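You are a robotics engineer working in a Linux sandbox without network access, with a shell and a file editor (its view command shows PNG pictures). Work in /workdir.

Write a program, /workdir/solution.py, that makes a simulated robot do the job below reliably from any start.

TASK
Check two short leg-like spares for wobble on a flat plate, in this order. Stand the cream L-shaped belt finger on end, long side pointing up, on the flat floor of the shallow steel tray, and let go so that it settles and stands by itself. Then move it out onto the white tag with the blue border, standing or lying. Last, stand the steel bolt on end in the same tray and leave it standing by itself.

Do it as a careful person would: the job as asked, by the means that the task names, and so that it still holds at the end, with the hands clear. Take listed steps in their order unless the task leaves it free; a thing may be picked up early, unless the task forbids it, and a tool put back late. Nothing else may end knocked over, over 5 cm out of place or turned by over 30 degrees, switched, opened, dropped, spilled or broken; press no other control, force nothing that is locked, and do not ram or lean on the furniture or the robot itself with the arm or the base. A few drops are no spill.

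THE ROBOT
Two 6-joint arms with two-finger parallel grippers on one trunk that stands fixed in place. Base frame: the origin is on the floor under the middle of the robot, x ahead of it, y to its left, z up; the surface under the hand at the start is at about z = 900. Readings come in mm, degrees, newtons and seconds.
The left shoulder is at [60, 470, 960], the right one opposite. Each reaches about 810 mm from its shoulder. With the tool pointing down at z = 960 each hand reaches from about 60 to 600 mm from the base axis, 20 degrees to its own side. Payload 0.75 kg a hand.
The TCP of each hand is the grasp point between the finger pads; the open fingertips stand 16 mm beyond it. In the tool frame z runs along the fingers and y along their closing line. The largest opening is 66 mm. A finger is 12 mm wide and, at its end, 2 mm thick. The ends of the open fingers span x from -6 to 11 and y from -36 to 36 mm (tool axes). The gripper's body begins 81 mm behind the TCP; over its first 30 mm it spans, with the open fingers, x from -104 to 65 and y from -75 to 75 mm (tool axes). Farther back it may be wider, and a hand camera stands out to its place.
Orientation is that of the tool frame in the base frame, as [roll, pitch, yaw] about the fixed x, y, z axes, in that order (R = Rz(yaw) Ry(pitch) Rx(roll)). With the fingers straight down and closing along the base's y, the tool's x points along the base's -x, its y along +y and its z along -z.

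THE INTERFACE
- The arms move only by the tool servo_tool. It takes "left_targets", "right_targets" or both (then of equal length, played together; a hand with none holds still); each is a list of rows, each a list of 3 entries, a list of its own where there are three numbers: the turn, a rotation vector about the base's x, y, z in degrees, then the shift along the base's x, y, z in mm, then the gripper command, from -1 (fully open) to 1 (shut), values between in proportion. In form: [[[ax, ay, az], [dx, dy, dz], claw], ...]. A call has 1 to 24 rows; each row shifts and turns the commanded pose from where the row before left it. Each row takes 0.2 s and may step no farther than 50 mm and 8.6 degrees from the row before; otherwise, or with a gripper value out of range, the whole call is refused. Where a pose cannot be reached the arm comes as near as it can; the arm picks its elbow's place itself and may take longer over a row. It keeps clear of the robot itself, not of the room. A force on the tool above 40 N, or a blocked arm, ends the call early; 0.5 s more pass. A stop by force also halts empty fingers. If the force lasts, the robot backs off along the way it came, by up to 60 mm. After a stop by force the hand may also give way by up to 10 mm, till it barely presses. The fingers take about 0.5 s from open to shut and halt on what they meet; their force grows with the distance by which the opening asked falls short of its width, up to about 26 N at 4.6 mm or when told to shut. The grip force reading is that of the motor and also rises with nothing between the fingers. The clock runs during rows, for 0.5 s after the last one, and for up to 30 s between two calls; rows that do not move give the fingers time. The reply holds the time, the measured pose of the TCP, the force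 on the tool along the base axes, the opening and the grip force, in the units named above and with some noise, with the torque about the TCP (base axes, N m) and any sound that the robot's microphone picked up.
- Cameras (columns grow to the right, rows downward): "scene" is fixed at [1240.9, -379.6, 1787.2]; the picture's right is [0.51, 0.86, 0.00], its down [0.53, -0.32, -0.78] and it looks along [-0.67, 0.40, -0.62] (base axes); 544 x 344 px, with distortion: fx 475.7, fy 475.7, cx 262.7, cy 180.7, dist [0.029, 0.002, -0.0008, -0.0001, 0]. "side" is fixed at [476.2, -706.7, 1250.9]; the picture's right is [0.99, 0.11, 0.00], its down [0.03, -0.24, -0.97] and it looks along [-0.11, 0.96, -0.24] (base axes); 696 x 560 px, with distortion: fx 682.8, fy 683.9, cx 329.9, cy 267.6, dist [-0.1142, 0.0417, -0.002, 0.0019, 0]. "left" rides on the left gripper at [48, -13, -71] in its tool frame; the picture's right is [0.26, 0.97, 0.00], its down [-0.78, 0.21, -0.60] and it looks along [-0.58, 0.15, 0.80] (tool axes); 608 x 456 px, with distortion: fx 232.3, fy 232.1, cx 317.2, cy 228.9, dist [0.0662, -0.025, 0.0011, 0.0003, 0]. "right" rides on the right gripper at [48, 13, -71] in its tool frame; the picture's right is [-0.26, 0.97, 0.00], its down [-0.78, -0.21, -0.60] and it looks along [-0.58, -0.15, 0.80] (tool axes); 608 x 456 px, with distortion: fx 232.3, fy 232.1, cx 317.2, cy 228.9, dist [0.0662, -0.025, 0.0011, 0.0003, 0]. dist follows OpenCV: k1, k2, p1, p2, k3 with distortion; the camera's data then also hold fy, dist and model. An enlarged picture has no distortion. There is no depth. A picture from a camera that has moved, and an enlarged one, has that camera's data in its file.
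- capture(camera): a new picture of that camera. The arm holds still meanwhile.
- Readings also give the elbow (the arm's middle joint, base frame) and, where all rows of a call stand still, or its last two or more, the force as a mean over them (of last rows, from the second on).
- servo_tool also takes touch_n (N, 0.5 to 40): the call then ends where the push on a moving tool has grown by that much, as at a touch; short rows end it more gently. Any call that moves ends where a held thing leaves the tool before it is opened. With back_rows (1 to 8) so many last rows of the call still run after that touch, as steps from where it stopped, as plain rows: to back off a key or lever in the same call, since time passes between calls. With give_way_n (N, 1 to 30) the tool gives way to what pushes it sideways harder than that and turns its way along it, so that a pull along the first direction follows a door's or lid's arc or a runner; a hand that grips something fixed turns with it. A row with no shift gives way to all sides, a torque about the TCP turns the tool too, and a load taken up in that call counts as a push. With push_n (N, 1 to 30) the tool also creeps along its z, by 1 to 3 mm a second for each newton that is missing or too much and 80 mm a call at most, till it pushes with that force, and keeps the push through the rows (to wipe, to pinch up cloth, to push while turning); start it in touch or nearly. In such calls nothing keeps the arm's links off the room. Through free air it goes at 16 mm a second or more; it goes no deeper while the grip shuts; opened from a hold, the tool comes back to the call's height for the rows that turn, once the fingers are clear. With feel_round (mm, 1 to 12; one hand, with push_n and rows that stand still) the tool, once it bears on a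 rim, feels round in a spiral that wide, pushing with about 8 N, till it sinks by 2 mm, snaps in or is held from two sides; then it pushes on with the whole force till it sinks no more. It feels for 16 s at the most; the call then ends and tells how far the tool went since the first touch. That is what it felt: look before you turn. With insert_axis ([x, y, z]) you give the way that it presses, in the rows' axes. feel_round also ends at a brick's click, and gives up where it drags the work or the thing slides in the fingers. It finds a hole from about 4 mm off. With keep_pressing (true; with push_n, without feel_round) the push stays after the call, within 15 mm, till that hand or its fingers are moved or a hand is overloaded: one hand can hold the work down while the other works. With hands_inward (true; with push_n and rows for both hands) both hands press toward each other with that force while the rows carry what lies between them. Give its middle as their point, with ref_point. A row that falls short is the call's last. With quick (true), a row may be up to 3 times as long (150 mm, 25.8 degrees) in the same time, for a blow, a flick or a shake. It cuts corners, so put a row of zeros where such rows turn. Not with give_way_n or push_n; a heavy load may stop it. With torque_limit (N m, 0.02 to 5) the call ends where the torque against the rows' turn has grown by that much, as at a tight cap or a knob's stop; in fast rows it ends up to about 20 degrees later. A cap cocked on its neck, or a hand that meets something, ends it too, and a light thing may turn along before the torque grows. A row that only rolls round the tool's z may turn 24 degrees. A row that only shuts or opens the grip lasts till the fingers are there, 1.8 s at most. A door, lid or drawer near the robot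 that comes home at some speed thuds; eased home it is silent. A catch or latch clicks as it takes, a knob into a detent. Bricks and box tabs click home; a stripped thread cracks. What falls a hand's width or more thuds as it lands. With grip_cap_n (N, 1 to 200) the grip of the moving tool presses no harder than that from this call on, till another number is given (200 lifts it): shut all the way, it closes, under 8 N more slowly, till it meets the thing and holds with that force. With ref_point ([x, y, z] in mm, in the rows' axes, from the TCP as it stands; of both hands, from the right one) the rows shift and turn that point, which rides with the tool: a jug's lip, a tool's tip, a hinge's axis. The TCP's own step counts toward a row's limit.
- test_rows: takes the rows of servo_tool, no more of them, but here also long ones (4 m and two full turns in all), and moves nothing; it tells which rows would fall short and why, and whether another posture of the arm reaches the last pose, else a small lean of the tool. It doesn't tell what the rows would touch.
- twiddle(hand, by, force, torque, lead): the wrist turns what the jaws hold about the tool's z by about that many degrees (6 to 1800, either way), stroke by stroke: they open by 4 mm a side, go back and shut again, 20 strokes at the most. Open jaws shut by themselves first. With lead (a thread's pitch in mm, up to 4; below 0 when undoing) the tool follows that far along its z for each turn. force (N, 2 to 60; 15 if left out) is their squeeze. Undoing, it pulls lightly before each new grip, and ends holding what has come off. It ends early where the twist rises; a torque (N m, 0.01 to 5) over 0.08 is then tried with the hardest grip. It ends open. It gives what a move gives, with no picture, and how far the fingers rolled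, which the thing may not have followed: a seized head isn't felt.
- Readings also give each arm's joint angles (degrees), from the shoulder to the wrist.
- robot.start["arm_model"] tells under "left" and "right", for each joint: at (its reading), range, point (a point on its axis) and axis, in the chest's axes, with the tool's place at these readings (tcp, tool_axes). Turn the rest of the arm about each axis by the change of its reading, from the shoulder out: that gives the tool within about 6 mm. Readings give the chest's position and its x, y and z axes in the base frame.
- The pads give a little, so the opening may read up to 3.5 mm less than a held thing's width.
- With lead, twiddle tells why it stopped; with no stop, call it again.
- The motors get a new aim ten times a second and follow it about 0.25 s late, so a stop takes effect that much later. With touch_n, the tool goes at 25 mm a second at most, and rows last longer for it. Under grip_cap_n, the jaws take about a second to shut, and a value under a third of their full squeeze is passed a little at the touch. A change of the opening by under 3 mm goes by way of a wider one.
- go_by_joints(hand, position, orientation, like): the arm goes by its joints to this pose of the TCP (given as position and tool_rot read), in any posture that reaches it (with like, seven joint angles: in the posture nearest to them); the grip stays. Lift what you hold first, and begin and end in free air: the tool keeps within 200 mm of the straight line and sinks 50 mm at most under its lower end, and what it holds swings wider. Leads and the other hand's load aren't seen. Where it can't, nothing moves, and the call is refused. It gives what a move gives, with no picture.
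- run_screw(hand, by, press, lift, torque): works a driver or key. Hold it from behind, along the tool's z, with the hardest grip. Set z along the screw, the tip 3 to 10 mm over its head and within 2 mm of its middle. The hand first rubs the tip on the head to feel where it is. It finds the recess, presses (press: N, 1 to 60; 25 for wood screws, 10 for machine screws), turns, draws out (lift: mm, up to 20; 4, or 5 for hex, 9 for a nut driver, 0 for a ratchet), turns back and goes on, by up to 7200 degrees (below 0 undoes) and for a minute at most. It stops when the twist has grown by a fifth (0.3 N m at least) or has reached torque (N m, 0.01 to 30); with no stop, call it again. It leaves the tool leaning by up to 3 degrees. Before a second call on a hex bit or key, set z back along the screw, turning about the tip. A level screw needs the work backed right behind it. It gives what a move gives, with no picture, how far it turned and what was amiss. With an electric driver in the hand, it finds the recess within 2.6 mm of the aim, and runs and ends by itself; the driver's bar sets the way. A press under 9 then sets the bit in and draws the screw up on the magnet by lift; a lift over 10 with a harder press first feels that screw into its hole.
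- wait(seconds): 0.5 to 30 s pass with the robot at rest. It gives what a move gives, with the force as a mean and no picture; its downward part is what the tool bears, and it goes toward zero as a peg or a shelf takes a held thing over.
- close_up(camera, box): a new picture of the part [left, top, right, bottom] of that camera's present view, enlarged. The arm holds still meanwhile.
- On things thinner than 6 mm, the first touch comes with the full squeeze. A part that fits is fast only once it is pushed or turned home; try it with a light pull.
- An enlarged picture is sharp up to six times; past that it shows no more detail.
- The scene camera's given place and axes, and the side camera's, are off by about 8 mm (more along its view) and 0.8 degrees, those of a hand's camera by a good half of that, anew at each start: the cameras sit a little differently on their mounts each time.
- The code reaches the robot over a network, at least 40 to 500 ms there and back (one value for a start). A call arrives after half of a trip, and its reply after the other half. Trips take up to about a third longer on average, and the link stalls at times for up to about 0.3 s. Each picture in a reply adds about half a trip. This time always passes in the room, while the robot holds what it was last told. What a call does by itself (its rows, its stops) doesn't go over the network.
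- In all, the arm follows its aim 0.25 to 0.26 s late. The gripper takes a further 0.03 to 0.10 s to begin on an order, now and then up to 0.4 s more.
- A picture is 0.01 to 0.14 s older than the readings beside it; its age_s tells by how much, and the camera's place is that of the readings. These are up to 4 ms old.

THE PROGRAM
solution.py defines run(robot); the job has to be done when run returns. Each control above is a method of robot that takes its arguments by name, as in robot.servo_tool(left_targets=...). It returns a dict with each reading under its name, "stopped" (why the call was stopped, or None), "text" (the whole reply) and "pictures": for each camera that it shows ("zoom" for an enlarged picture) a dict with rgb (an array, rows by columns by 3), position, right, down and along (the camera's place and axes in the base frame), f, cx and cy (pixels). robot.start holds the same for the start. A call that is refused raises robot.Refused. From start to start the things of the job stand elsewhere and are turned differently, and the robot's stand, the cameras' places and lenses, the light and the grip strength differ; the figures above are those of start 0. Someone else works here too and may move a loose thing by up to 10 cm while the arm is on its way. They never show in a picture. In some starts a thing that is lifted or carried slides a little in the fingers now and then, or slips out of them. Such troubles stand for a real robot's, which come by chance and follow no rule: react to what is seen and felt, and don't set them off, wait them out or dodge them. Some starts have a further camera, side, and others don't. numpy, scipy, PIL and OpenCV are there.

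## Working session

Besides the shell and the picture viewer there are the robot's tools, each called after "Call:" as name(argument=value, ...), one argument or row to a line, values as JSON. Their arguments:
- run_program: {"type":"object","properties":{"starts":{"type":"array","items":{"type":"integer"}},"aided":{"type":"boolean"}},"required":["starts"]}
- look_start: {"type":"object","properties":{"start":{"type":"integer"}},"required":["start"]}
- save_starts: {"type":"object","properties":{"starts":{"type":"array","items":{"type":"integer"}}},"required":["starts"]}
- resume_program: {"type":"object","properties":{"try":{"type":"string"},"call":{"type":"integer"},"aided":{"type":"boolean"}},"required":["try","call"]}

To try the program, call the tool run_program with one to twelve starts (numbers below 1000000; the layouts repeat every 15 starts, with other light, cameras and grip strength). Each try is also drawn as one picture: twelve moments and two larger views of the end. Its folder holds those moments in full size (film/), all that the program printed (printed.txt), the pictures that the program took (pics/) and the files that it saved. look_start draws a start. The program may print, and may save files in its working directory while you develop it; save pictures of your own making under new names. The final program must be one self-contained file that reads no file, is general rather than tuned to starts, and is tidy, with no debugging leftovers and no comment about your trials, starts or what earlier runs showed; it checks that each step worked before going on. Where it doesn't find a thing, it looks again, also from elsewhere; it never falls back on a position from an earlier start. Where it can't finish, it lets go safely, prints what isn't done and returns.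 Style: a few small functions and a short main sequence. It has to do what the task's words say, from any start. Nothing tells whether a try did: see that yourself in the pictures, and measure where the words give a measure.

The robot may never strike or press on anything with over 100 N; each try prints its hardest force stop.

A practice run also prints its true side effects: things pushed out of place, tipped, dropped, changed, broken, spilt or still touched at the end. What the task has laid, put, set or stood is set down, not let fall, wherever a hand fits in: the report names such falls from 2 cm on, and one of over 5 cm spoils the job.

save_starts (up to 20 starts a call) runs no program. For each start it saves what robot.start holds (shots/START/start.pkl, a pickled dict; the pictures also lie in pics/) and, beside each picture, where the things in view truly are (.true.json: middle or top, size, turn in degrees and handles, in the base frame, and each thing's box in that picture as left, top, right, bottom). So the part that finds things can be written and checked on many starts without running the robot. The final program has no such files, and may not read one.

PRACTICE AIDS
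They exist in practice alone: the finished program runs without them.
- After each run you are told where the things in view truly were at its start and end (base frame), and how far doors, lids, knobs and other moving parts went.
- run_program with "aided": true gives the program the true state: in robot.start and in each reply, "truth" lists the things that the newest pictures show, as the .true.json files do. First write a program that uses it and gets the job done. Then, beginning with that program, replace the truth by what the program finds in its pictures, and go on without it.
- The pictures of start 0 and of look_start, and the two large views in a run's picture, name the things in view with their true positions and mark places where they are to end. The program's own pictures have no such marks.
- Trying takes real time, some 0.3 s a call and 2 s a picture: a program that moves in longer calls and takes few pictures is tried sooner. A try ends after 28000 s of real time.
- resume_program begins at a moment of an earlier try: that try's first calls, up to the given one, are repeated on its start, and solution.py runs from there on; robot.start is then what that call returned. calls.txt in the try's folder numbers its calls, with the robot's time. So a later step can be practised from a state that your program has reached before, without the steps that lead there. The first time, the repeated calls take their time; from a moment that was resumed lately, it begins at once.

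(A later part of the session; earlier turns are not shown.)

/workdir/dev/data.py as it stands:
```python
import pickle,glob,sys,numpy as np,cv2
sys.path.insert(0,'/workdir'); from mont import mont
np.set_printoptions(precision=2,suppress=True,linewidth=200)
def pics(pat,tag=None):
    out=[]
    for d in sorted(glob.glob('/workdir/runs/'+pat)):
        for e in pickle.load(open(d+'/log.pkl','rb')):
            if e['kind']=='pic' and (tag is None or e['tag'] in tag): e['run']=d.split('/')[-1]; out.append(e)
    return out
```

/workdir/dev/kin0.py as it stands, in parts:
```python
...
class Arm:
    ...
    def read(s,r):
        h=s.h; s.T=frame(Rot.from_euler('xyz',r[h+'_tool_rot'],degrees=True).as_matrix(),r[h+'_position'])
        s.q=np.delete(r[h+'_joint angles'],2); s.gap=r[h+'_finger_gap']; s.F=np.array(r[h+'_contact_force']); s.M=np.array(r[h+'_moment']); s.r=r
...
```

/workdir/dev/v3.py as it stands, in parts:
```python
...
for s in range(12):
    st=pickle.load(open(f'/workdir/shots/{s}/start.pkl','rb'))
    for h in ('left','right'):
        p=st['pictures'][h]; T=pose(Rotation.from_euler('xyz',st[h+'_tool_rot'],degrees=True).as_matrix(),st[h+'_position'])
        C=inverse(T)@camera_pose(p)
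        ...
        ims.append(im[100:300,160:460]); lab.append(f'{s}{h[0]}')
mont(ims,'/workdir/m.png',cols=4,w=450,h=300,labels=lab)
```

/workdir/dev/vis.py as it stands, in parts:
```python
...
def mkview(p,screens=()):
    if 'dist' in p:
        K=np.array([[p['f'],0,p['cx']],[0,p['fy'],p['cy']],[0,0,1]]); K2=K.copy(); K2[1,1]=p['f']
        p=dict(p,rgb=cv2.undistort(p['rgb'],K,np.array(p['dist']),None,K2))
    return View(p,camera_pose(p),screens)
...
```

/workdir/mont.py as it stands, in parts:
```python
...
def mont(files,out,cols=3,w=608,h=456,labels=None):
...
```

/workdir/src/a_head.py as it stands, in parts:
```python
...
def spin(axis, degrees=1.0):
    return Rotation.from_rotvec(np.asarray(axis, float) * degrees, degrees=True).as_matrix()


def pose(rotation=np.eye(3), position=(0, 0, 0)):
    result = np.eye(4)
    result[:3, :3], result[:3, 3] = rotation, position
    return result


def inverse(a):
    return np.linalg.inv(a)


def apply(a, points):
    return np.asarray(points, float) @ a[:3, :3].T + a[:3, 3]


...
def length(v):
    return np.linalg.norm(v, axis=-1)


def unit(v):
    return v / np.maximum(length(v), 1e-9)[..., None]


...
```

```bash
cd /workdir/dev; cat > jaw.py <<'E'
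from vis import *
from scipy.optimize import least_squares
from scipy.sparse import lil_matrix
def nominal(h):
    s=1 if h=='left' else -1
    return pose(Rotation.from_euler('xyz',[-36.64,0,90-14.83*s],degrees=True).as_matrix(),[48.2,-12.9*s,-70.6])
obs=[]
for s in range(20):
    st=pickle.load(open(f'/workdir/shots/{s}/start.pkl','rb'))
    for h in ('left','right'): obs.append((f'{s}{h}',h,st['pictures'][h],66.))
for e in pics('006*',['hover','grip'])+pics('005*',['grip','hover35']): obs.append(('0left','left',e['pic'],e['gap']))
keys=sorted({o[0] for o in obs})
def contour(p):
    g=cv2.GaussianBlur(p['rgb'].astype(np.float32).mean(2),(0,0),.6); g=cv2.resize(g,None,fx=4,fy=4,interpolation=cv2.INTER_CUBIC)
    lo=cv2.erode(g,np.ones((25,25))); hi=cv2.dilate(g,np.ones((25,25)))
    m=((g<(lo+hi)/2)&(hi-lo>60)&(lo<50)|(g<50)).astype(np.uint8)
    cs,_=cv2.findContours(m,cv2.RETR_EXTERNAL,cv2.CHAIN_APPROX_NONE); c=np.vstack([x[:,0] for x in cs if len(x)>800]).astype(float)
    c=c[(c>8).all(1)&(c<np.array(g.shape[::-1])-8).all(1)][::8]; c=(c+.5)/4-.5
    K=np.array([[p['f'],0,p['cx']],[0,p['fy'],p['cy']],[0,0,1]]); return cv2.undistortPoints(c[:,None],K,np.array(p['dist']))[:,0]
C=[contour(o[2]) for o in obs]
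ZR=-20
def poly(m,cam,gap,s):
    zt,xa,xb,t,xc,xd,w,y0=m
    P=np.array([[xd,w,ZR],[xb,t,zt],[xb,0,zt],[xa,0,zt],[xc,0,ZR]]); P[:,1]=s*(P[:,1]+gap/2+y0)
    L=apply(inverse(cam),P); return L[:,:2]/L[:,2:]
def dist(c,pl):
    best=None
    for a,b in zip(pl,pl[1:]):
        d=b-a; t=np.clip((c-a)@d/(d@d),0,1); v=c-a-t[:,None]*d; r=length(v)*np.sign(v@[d[1],-d[0]])
        best=r if best is None else np.where(abs(r)<abs(best),r,best)
    return best
def cam(x,k,h):
    e=x[8+6*k:14+6*k]; N=nominal(h); return pose(spin(e[3:])@N[:3,:3],N[:3,3]+e[:3])
x=np.r_[15,-3,5,1,-8,8,12,0,np.zeros(6*len(keys))].astype(float)
for it,(th,fs) in enumerate([(30,8),(14,3),(6,1),(3,.6),(2,.5)]):
    sel=[]
    for o,c in zip(obs,C):
        k=keys.index(o[0])
        for s in (1,-1):
            pl=poly(x[:8],cam(x,k,o[1]),o[3],s); mid=pl[2:4].mean(0); ok=(abs(dist(c,pl))*232<th)&(length(c-mid)<0.85*min(length(pl[0]-mid),length(pl[4]-mid))); sel.append((o,k,s,c[ok]))
    def res(x):
        return np.concatenate([dist(c,poly(x[:8],cam(x,k,o[1]),o[3],s))*232 for o,k,s,c in sel]+[(x[8:].reshape(-1,6)/[4,4,4,.45,.45,.45]).ravel()*.5,[x[7]*.2,(x[1]+x[2])*.01]])
    n=sum(len(s[3]) for s in sel); S=lil_matrix((n+len(x)-6,len(x))); i=0
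    for o,k,s,c in sel: S[i:i+len(c),:8]=1; S[i:i+len(c),8+6*k:14+6*k]=1; i+=len(c)
    for j in range(len(x)-8): S[n+j,8+j]=1
    S[-2:,:8]=1
    r=least_squares(res,x,jac_sparsity=S,loss='soft_l1',f_scale=fs,max_nfev=25,x_scale='jac'); x=r.x; print(x[:8],n,np.sqrt((r.fun[:n]**2).mean()))
E_=x[8:].reshape(-1,6); print(E_.mean(0),E_.std(0)); print(np.c_[E_]); pickle.dump(dict(zip(keys,E_)),open('jawerr.pkl','wb'))
ims=[]
for o in obs[:8]+obs[-4:]:
    v=mkview(o[2]); im=cv2.resize(np.clip((v.picture['rgb'][:,:,::-1]/255.)**0.5*255,0,255).astype(np.uint8),None,fx=2,fy=2)
    for s in (1,-1):
        pl=(poly(x[:8],cam(x,keys.index(o[0]),o[1]),o[3],s)*232.3+[317.2,228.9]+.5)*2-.5; cv2.polylines(im,[(pl*16).astype(np.int32)],False,(0,0,255),1,cv2.LINE_AA,4)
    ims.append(im[200:700,200:1000])
mont(ims,'/workdir/m.png',cols=3,w=640,h=400)
E
time python3 jaw.py
```

```text
[15.   -1.92  5.    4.45 -7.06 14.06 11.44  0.  ] 7703 4.288414789322527
[ 16.23  -3.32   6.4    2.19 -10.07  14.25   7.07   0.51] 7387 2.6036691224208717
[ 28.81  -6.22   7.4   -4.15 -15.65  16.69   2.92   4.02] 6902 1.6645530550289316
[ 28.73  -6.26   7.25  -3.74 -15.63  16.91   2.35   4.32] 6583 1.1208258464285354
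[ 29.44  -6.58   7.    -3.93 -15.52  17.16   1.94   4.59] 5704 0.7367487839821051
[-0.23 -0.25 -0.62 -0.16  1.11 -0.2 ] [5.75 4.42 7.33 2.21 3.32 1.19]
[[ -0.12   0.09   9.11  -0.97  -2.11   1.58]
 [ -9.61  -4.32   1.14  -1.48   3.7    0.18]
 [ -3.36   9.2   -5.98  -0.06   5.96  -0.36]
 [  3.77   4.69   4.14  -0.44  -1.98  -0.3 ]
 [ 13.35  -0.42  -6.07   1.25  -2.07   0.14]
 [  3.55  -2.78   3.3   -1.32  -1.61  -0.21]
 [  0.61  -4.7    4.95   1.    -2.01  -0.22]
 [ 12.09   0.53  -6.86  -1.21  -1.76  -0.63]
 [  4.48  -0.35  -1.39   0.94  -1.64  -0.01]
 [ -3.89  -1.85 -17.29  -2.14   5.21  -0.14]
 [ -2.77   6.39  -4.05   4.06   6.67   1.34]
 [  0.82  -0.31   3.54  -0.51  -2.31   0.34]
 [ -0.51   4.85  -9.38   1.72   2.47  -0.1 ]
 [ -3.75  -3.33 -11.41  -2.96   5.31  -0.34]
 [  3.82   5.24   8.04   0.81  -1.15   0.3 ]
 [  1.83   0.17  -0.05  -1.23  -1.21  -0.26]
 [ -1.52   4.22  -8.8    4.46   4.31   0.55]
 [  6.98  -5.75   2.3   -0.63  -1.51  -0.47]
 [ -1.88   3.9  -15.88   2.52   5.49   0.17]
 [ -6.56  -2.99  -5.15  -2.34   4.71  -0.01]
 [ -8.09   6.8    6.65   2.24   5.76   0.75]
 [ -0.49  -0.43   8.64  -0.85  -1.96   0.05]
 [ -0.09  -0.37 -15.06   4.24   3.4    0.3 ]
 [  8.05  -5.34  -6.85  -1.21  -0.77  -2.15]
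 [ -8.92   4.12   1.46   3.78   4.06   0.83]
 [ -5.24  -5.95   3.59  -5.01   5.33  -1.73]
 [  0.12   5.45   1.29   0.33  -2.12   0.02]
 [ -7.97  -1.64   1.52  -2.56   1.73  -0.58]
 [  4.46   1.97  -1.27   0.61  -1.16  -0.35]
 [ -5.76  -4.36  -4.8   -1.79   5.28  -0.22]
 [  3.47  -1.88   1.37   1.04  -2.12  -0.46]
 [ -9.08  -3.87   3.74  -2.45   5.15   0.19]
 [  4.16   0.08  -1.76   0.48  -1.45  -0.53]
 [ -2.14 -12.81  14.84  -1.59  -2.4   -5.44]
 [  5.03   5.62   2.82   0.95  -1.97   0.41]
 [ -3.42  -6.07  -4.34  -4.95   6.8   -1.15]
 [ 10.89   0.91  -3.7    1.95  -1.15   2.82]
 [ -1.14  -1.08   9.92  -1.25  -2.24   0.  ]
 [ -2.6   -0.17   2.13   0.29  -1.47  -1.03]
 [ -7.93  -3.5   10.68  -2.04   1.36  -1.4 ]]
real	0m26.982s
user	0m26.498s
sys	0m0.877s
```

View /workdir/m.png

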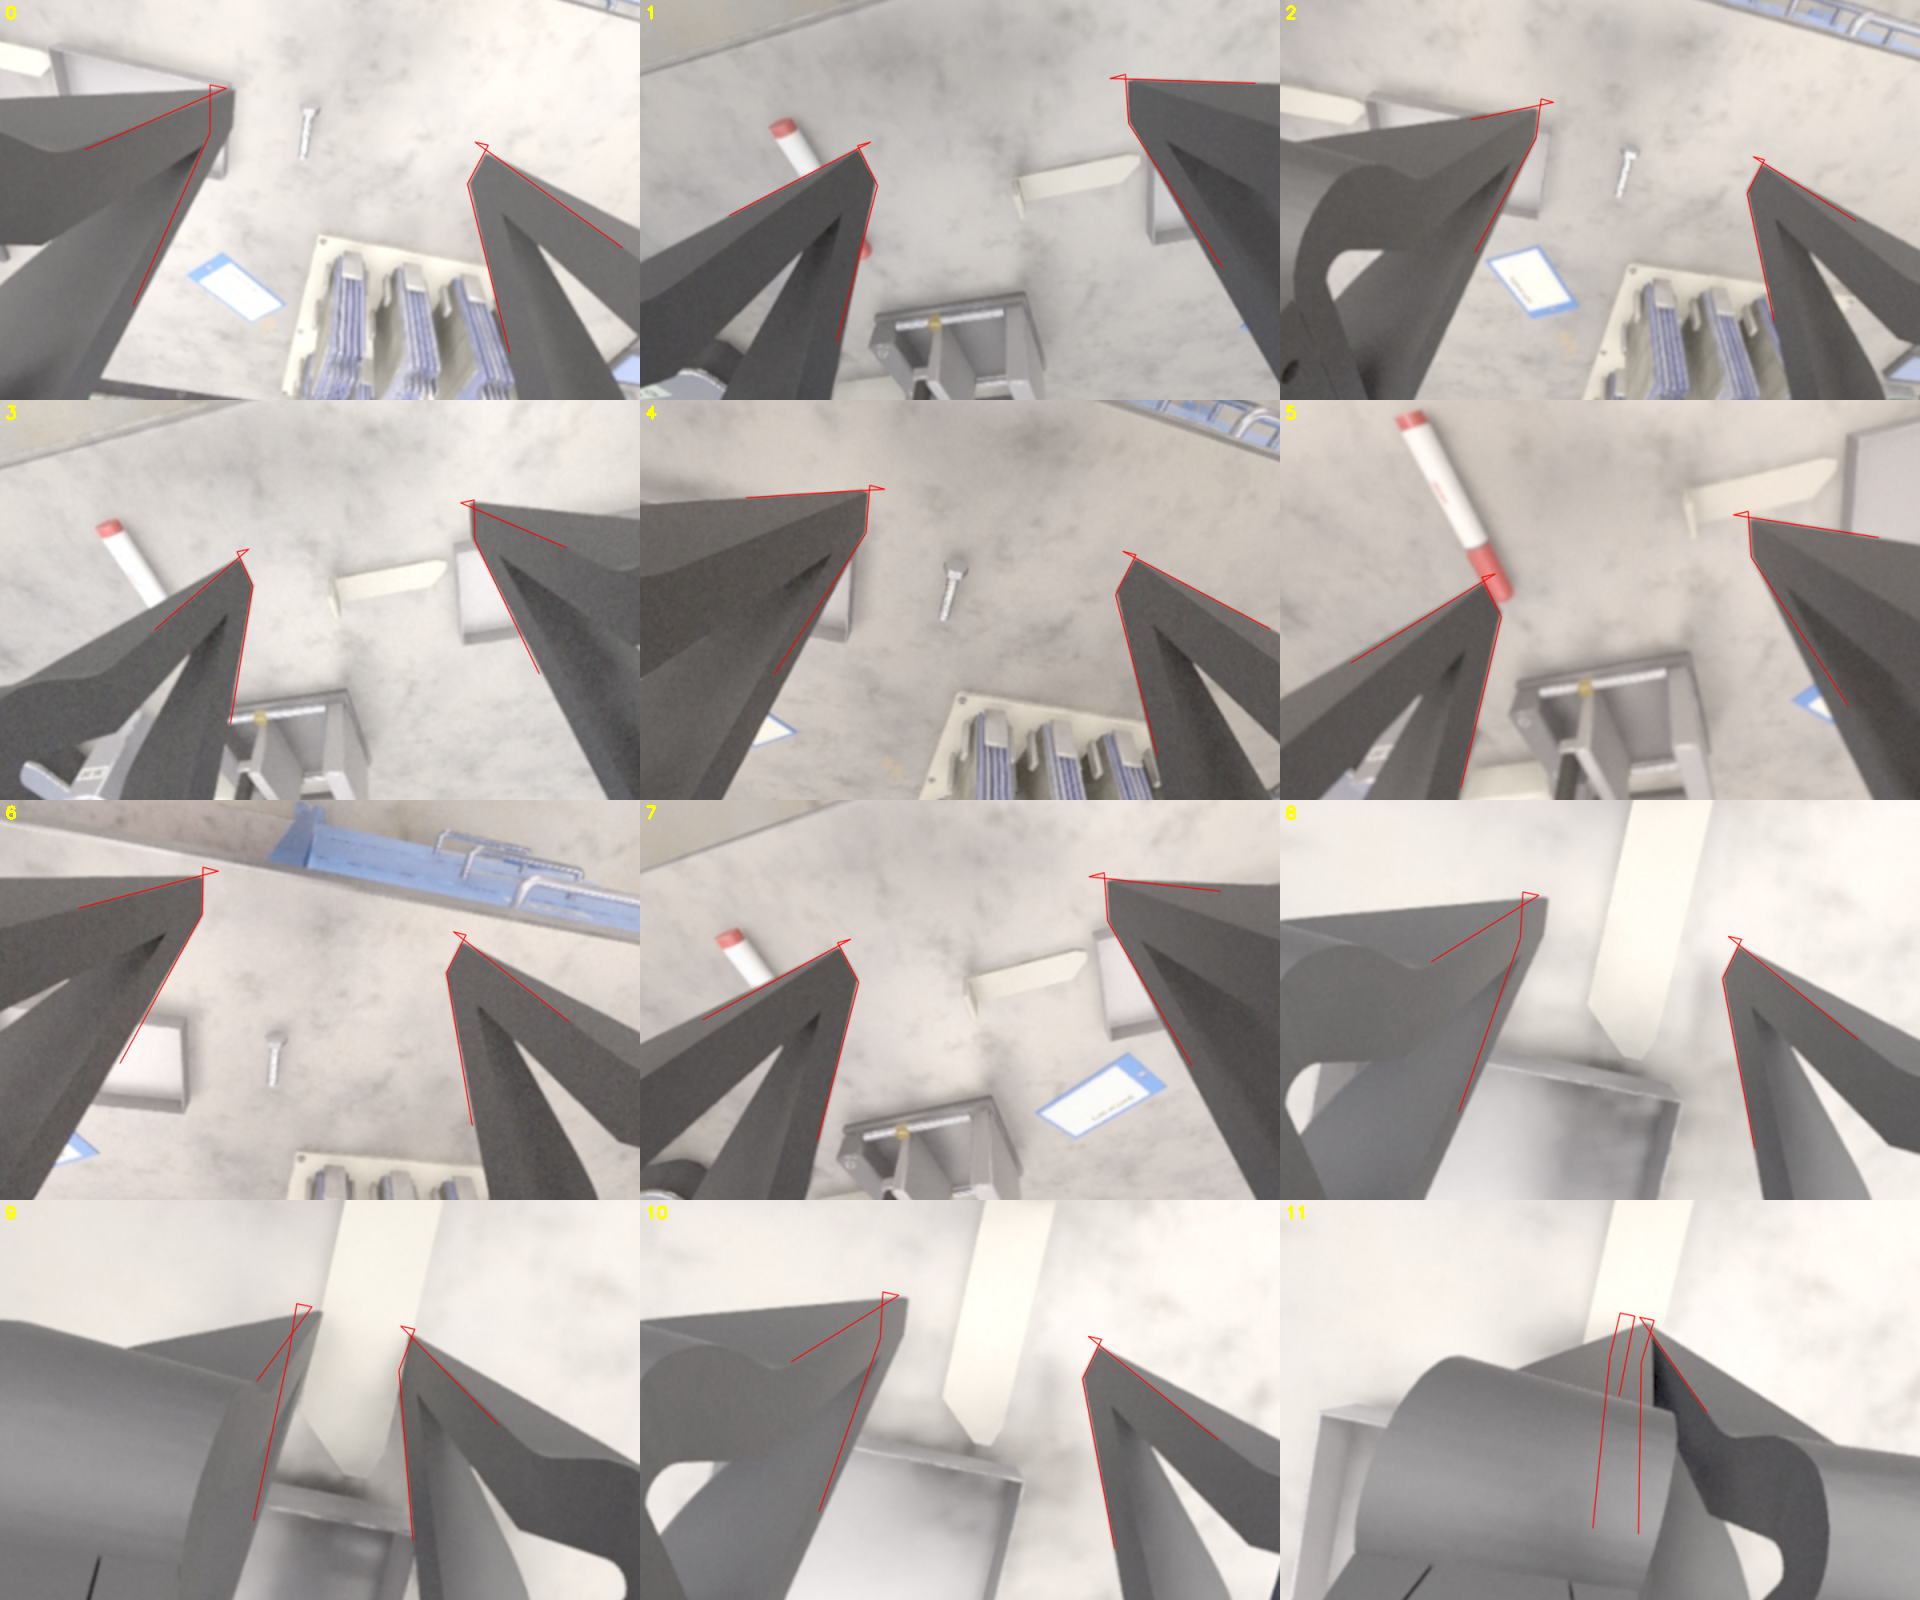

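```bash
cd /workdir/dev; python3 - <<'E'
s=open('jaw.py').read()
s=s.replace("x=np.r_[15,-3,5,1,-8,8,12,0,np.zeros(6*len(keys))].astype(float)","""x=np.r_[15,-3,5,0.5,-10,12,12,0,np.zeros(6*len(keys))].astype(float)
lines=[]
for o,c in list(zip(obs,C))[:40]:
    k=keys.index(o[0]); tips=[]
    for s in (1,-1):
        pl=poly(x[:8],cam(x,k,o[1]),66,s); d=unit(unit(pl[2]-pl[0])+unit(pl[2]-pl[3])); near=c[length(c-pl[2])<.17]; tips.append(near[(near@d).argmax()])
    def f(t):
        y=x.copy(); y[8+6*k:11+6*k]=t; return np.concatenate([poly(x[:8],cam(y,k,o[1]),66,s)[2]-tp for s,tp in zip((1,-1),tips)])*232
    x[8+6*k:11+6*k]=least_squares(f,np.zeros(3)).x
print(x[8:].reshape(-1,6).mean(0),x[8:].reshape(-1,6).std(0))
""")
s=s.replace("[(30,8),(14,3),(6,1),(3,.6),(2,.5)]","[(25,10),(14,3),(6,1),(3,.6),(2,.5)]").replace(".ravel()*.5,[x[7]*.2,(x[1]+x[2])*.01]",".ravel()*fs*2,[x[7]*10,(x[3]-.5)*3]")
s=s.replace("loss='soft_l1',f_scale=fs,","").replace("np.concatenate([dist(c,poly(x[:8],cam(x,k,o[1]),o[3],s))*232 for","np.concatenate([np.arctan(dist(c,poly(x[:8],cam(x,k,o[1]),o[3],s))*232/fs/2)*fs*2 for")
open('jaw.py','w').write(s)
E
time python3 jaw.py | head -20
```

```text
[-3.83  0.1   0.02  0.    0.    0.  ] [3.94 3.35 6.23 0.   0.   0.  ]
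[11.39  0.26 11.25 -2.81 -6.52 12.6  13.24 -1.2 ] 8526 4.532108235414879
[11.39 -0.44 11.25 -2.81 -6.74 12.6  13.24 -1.2 ] 7967 2.728846294197962
[11.39 -0.58 11.16 -2.81 -6.49 12.6  13.24 -1.2 ] 7132 1.368938099834473
[11.39 -0.51 11.16 -2.81 -6.23 12.6  13.24 -1.2 ] 5582 0.7926608694309226
[11.39 -0.29 11.36 -2.11 -5.99 12.75 12.68 -0.65] 4678 0.5661268567795466
[ 0.19  0.04 -2.53 -0.01 -0.05 -0.12] [3.54 3.4  5.06 0.64 0.33 0.61]
[[ -2.19  -0.1    5.58   0.66   0.11  -0.09]
 [ -5.25  -4.31  -2.08  -0.19  -0.1   -0.39]
 [  3.32   9.82  -4.59  -0.1    0.33  -0.2 ]
 [  0.65   2.4   -1.56  -0.23  -0.33  -0.59]
 [  7.71  -0.12  -1.34   0.    -0.5    0.16]
 [  1.03  -3.23   0.68  -0.02  -0.4   -0.76]
 [ -2.81  -1.92  -1.11   1.03  -0.12  -0.  ]
 [  6.97   0.36  -5.64   0.02   0.19  -0.63]
 [  1.35   0.09  -5.56   0.18  -0.42  -0.23]
 [  1.85  -0.29 -15.24  -0.57   0.42   0.27]
 [  4.14   0.59  -1.74   0.98   0.28  -0.51]
 [ -2.37  -3.21  -0.74  -0.23  -0.27  -0.85]
 [  1.19   3.82  -9.87   0.47   0.33  -0.29]
real	0m26.102s
user	0m25.491s
sys	0m0.929s
```

View /workdir/m.png

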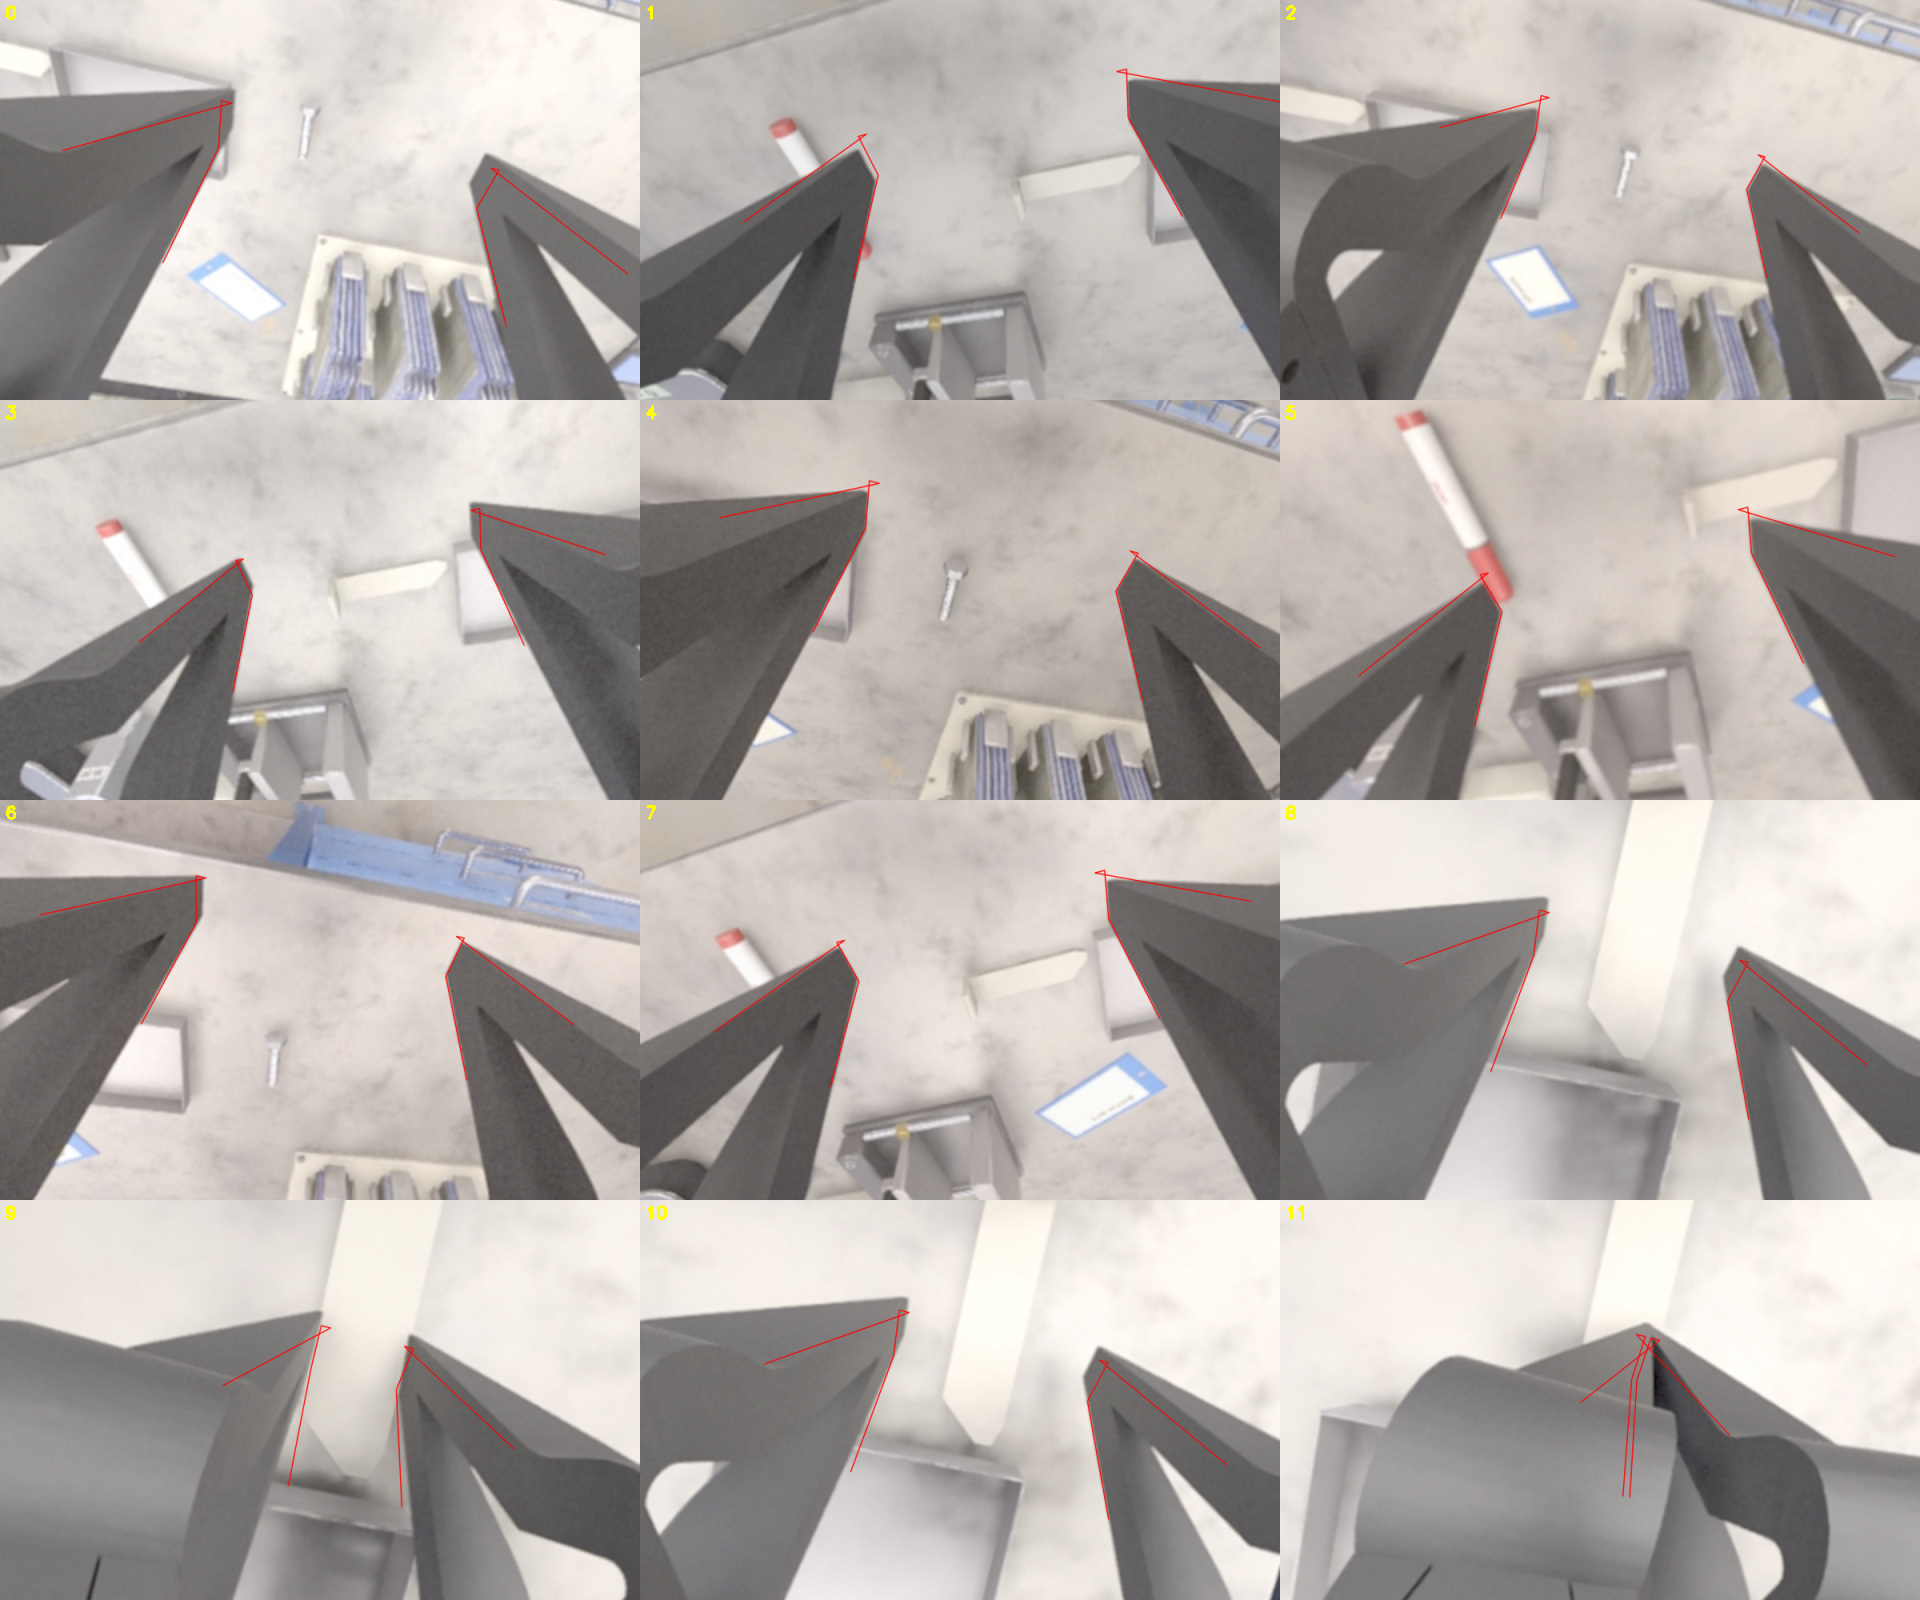

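```bash
cd /workdir/dev; python3 - <<'E'
s=open('jaw.py').read()
head=s[:s.index("ZR=-20")].replace("[::8]","[::2]")
tail='''
ZR=-20
def poly(m,cam,gap,s):
    zt,xa,xb,t,xc,xd,w,y0=m
    P=np.array([[xd,w,ZR],[xb,t,zt],[xb,0,zt],[xa,0,zt],[xc,0,ZR]]); P[:,1]=s*(P[:,1]+gap/2+y0)
    L=apply(inverse(cam),P); return L[:,:2]/L[:,2:]
def cam(x,k,h):
    e=x[8+6*k:14+6*k]; N=nominal(h); return pose(spin(e[3:])@N[:3,:3],N[:3,3]+e[:3])
x=np.r_[13,0,8,0.5,-6,18,20,0,np.zeros(6*len(keys))].astype(float)
sel=[]
def line(P):
    vx,vy,x0,y0=cv2.fitLine(P.astype(np.float32),cv2.DIST_HUBER,0.002,1e-4,1e-4).ravel(); d=np.array([vx,vy]); t=(P-[x0,y0])@d
    r=np.abs((P-[x0,y0])@[vy,-vx])*232
    return np.array([[x0,y0]+d*t.min(),[x0,y0]+d*t.max()]),np.percentile(r,90)
for o,c in zip(obs,C):
    if o[3]<40: continue
    k=keys.index(o[0])
    for s in (1,-1):
        pl=poly(x[:8],cam(x,k,o[1]),o[3],s); d=unit(unit(pl[2]-pl[0])+unit(pl[2]-pl[3])); near=c[length(c-pl[2])<.17]; tip=near[(near@d).argmax()]
        d2=unit(unit(pl[3]-pl[2])+unit(pl[3]-pl[4])); near=c[length(c-tip)<.17]; t2=near[(near@d2).argmax()]
        v=c-tip; r=length(v); u=unit(v)
        A=c[(r>.03)&(r<.25)&(u@unit(pl[0]-pl[2])>.9)]; v=c-t2; r=length(v); u=unit(v)
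        Cc=c[(r>.03)&(r<.35)&(u@unit(pl[4]-pl[3])>.95)]; B=c[(length(c-tip)+r<length(tip-t2)*1.05)&(r>.012)&(length(c-tip)>.012)]
        for P,ij in ((A,(0,1)),(B,(2,3)),(Cc,(3,4))):
            if len(P)>6:
                L,e=line(P)
                if e<.6: sel.append((o,k,s,ij,L))
print(len(sel))
def res(x):
    out=[];cams={}
    for o,k,s,ij,L in sel:
        if (id(o),s) not in cams: cams[id(o),s]=poly(x[:8],cam(x,k,o[1]),o[3],s)
        a,b=cams[id(o),s][list(ij)]; d=unit(b-a); out.append((L-a)@[d[1],-d[0]]*232/.25)
    return np.concatenate(out+[(x[8:].reshape(-1,6)/[4,4,5,.45,.45,.45]).ravel(),[x[7]*10,(x[3]-.5)*5]])
n=2*len(sel); S=lil_matrix((n+len(x)-6,len(x)))
for i,(o,k,*_) in enumerate(sel): S[2*i:2*i+2,:8]=1; S[2*i:2*i+2,8+6*k:14+6*k]=1
for j in range(len(x)-8): S[n+j,8+j]=1
S[-2:,:8]=1
from scipy.optimize._numdiff import approx_derivative
for it in range(14):
    r=res(x); J=approx_derivative(res,x,sparsity=S).toarray(); w=np.ones(len(r)); 
    if it>3: w[:n]=1/(1+(r[:n]/2.5)**2)
    H=J.T*w@J; x=x-np.linalg.solve(H,J.T@(w*r))
print(x[:8],np.sqrt(np.diag(np.linalg.inv(H)))[:8],np.median(abs(r[:n]))*.25,np.sqrt(np.diag(np.linalg.inv(H)))[8:14])
'''
open('jaw.py','w').write(head+tail+s[s.index("E_=x[8:]"):])
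E
time python3 jaw.py | head -20
```

```text
Traceback (most recent call last):
  File "/workdir/dev/jaw.py", line 39, in <module>
    pl=poly(x[:8],cam(x,k,o[1]),o[3],s); d=unit(unit(pl[2]-pl[0])+unit(pl[2]-pl[3])); near=c[length(c-pl[2])<.17]; tip=near[(near@d).argmax()]
                                                                                                                            ~~~~~~~~~~~~~~~^^
ValueError: attempt to get argmax of an empty sequence

real	0m3.783s
user	0m3.205s
sys	0m0.880s
```

View /workdir/m.png

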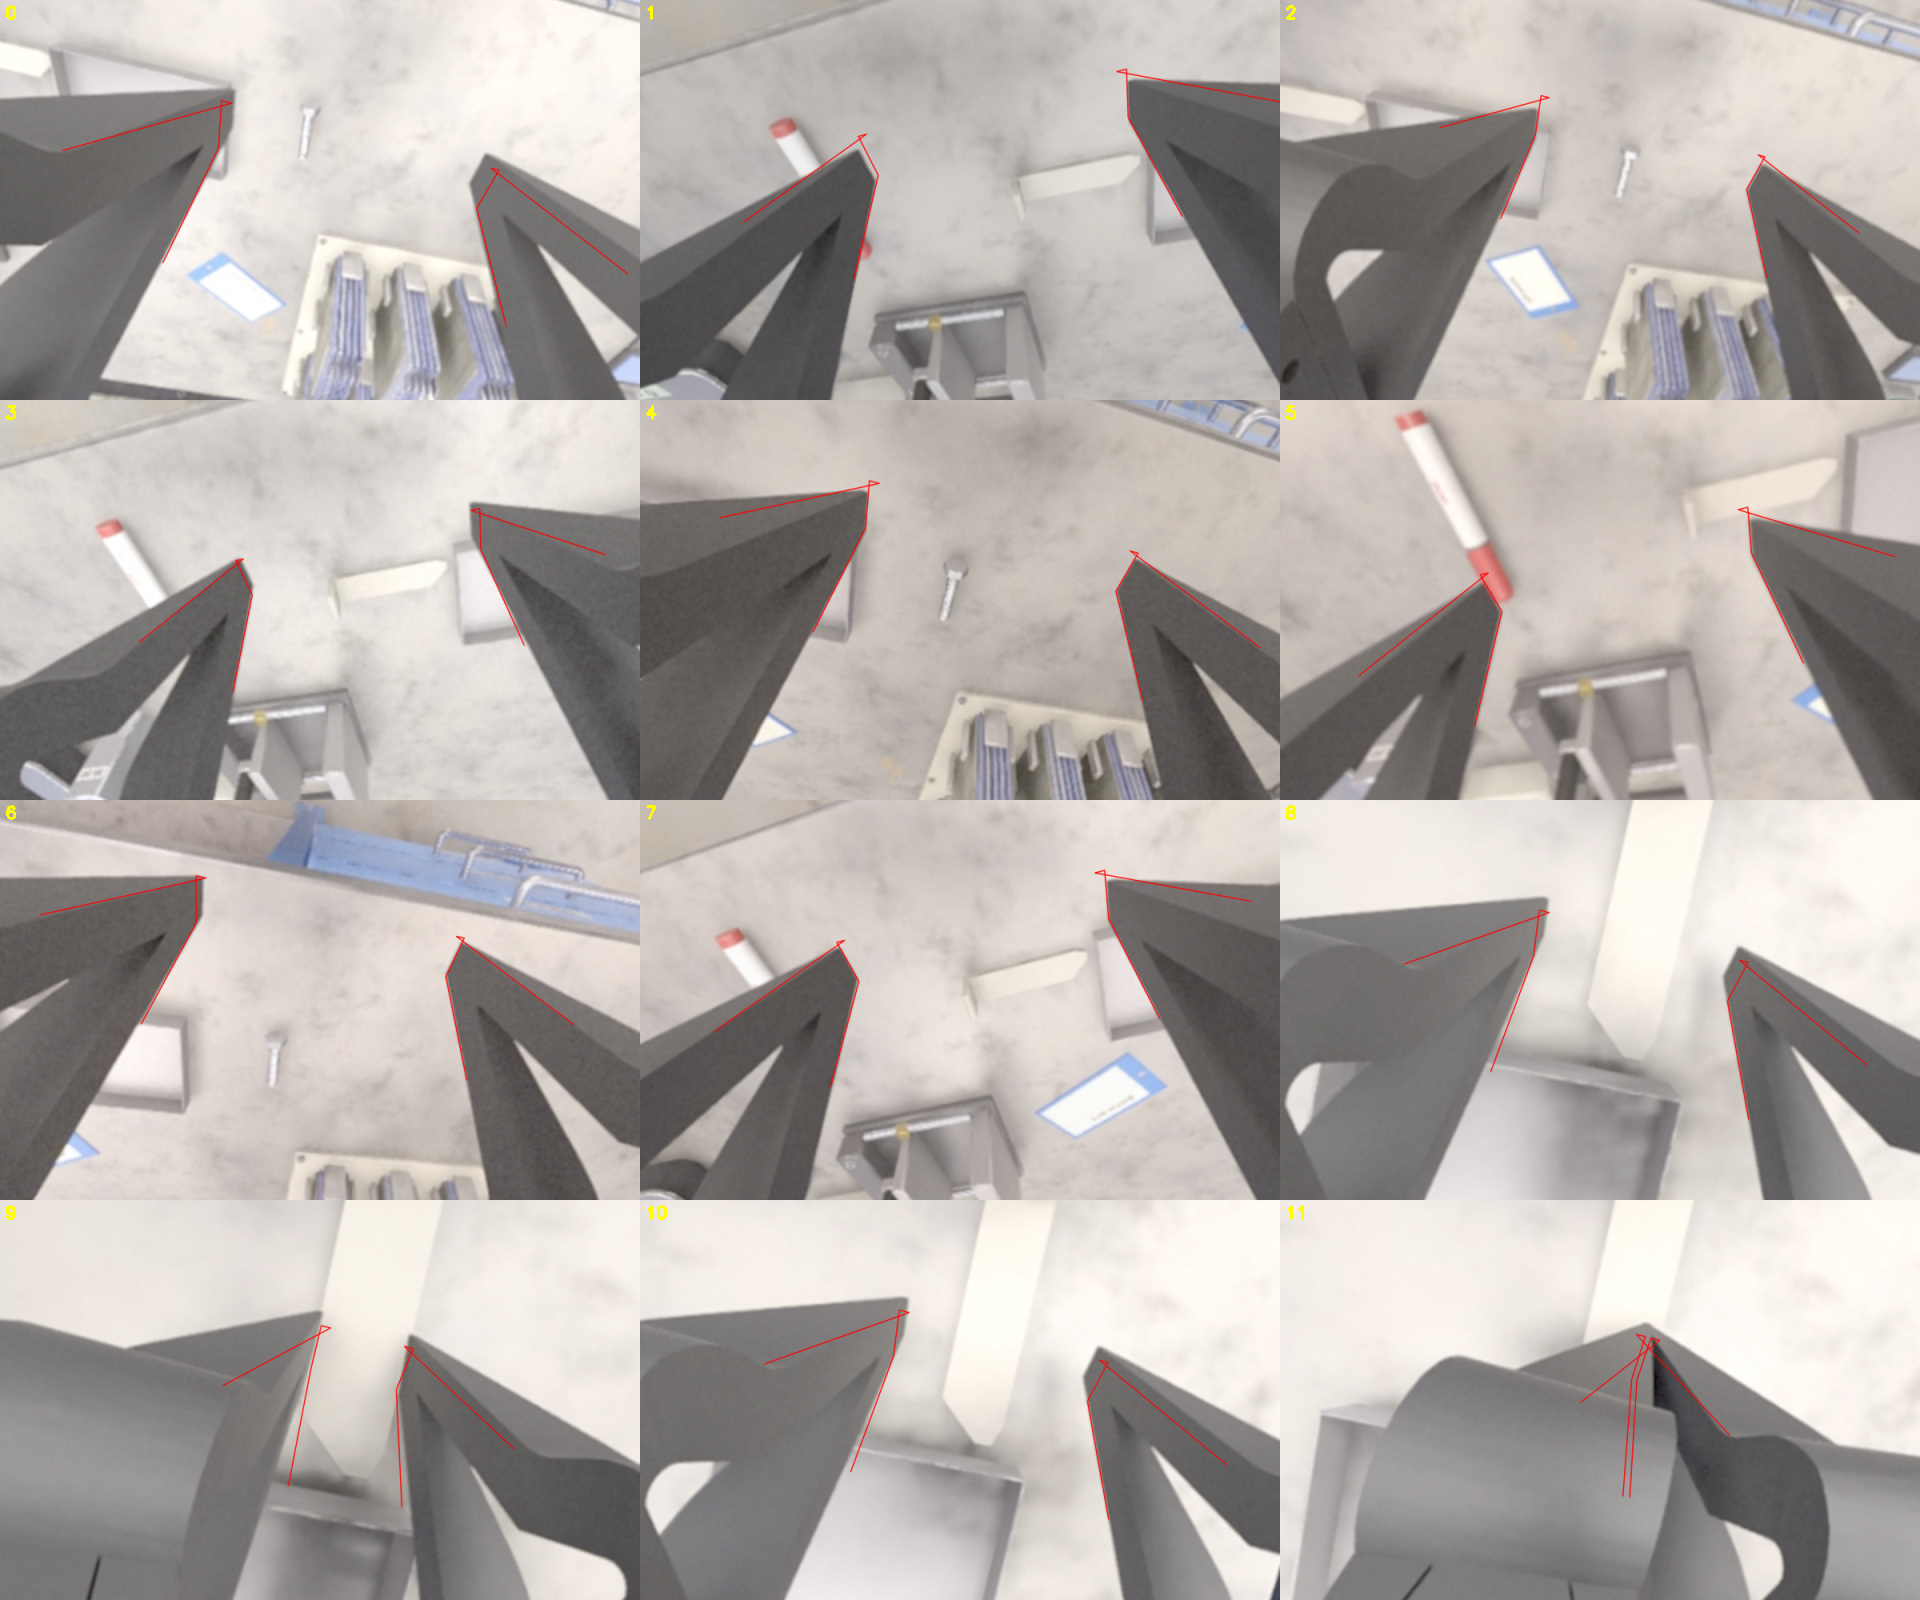

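```bash
cd /workdir/dev; sed -i 's/near=c\[length(c-pl\[2\])<.17\]/near=c[length(c-pl[2])<.24]/; s/x=np.r_\[13,0,8,0.5,-6,18,20,0/x=np.r_[13.5,0,8,0.5,-6,18,20,0/' jaw.py; time python3 jaw.py | head -12
```

```text
Traceback (most recent call last):
  File "/workdir/dev/jaw.py", line 39, in <module>
    pl=poly(x[:8],cam(x,k,o[1]),o[3],s); d=unit(unit(pl[2]-pl[0])+unit(pl[2]-pl[3])); near=c[length(c-pl[2])<.24]; tip=near[(near@d).argmax()]
                                                                                                                            ~~~~~~~~~~~~~~~^^
ValueError: attempt to get argmax of an empty sequence

real	0m3.728s
user	0m3.201s
sys	0m0.878s
```

```bash
cd /workdir/dev; sed -i 's/m=((g<(lo+hi)\/2)&(hi-lo>60)&(lo<50)|(g<50)).astype(np.uint8)/m=np.where((hi-lo>50)\&(lo<85),g<(lo+hi)\/2,g<85).astype(np.uint8)/' jaw.py; sed -i 's/; tip=near\[(near@d).argmax()\]/\n        if len(near)<5: print("skip",o[0]); continue\n        tip=near[(near@d).argmax()]/' jaw.py; time python3 jaw.py | head -12
```

```text
171
[18.3  -1.26  9.    0.29 -7.69 18.69 10.7   0.05] [0.85 0.67 0.67 0.19 0.69 0.69 0.51 0.09] 0.09500538025049819 [0.66 0.28 0.83 0.13 0.13 0.11]
[ 0.    0.66  0.    0.08 -0.02  0.03] [3.81 3.72 5.54 1.04 0.43 0.25]
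[[ -3.06  -0.26  -0.2    0.98   0.24  -0.07]
 [ -3.1   -4.89   2.24  -0.54  -0.51  -0.05]
 [  4.05  10.23   0.81   0.03   0.18   0.04]
 [  0.5    0.29   0.59  -2.    -0.1   -0.88]
 [  6.5    1.14  -7.02   1.45   0.57  -0.32]
 [ -0.3   -3.6    2.11  -1.35  -0.01   0.27]
 [ -2.18  -0.2    3.26   1.94  -0.36   0.75]
 [  5.88   1.2   -7.02  -0.25   0.59  -0.04]
 [  0.86   1.77  -1.68   1.05  -0.13   0.28]
real	0m6.709s
user	0m7.506s
sys	0m0.975s
```

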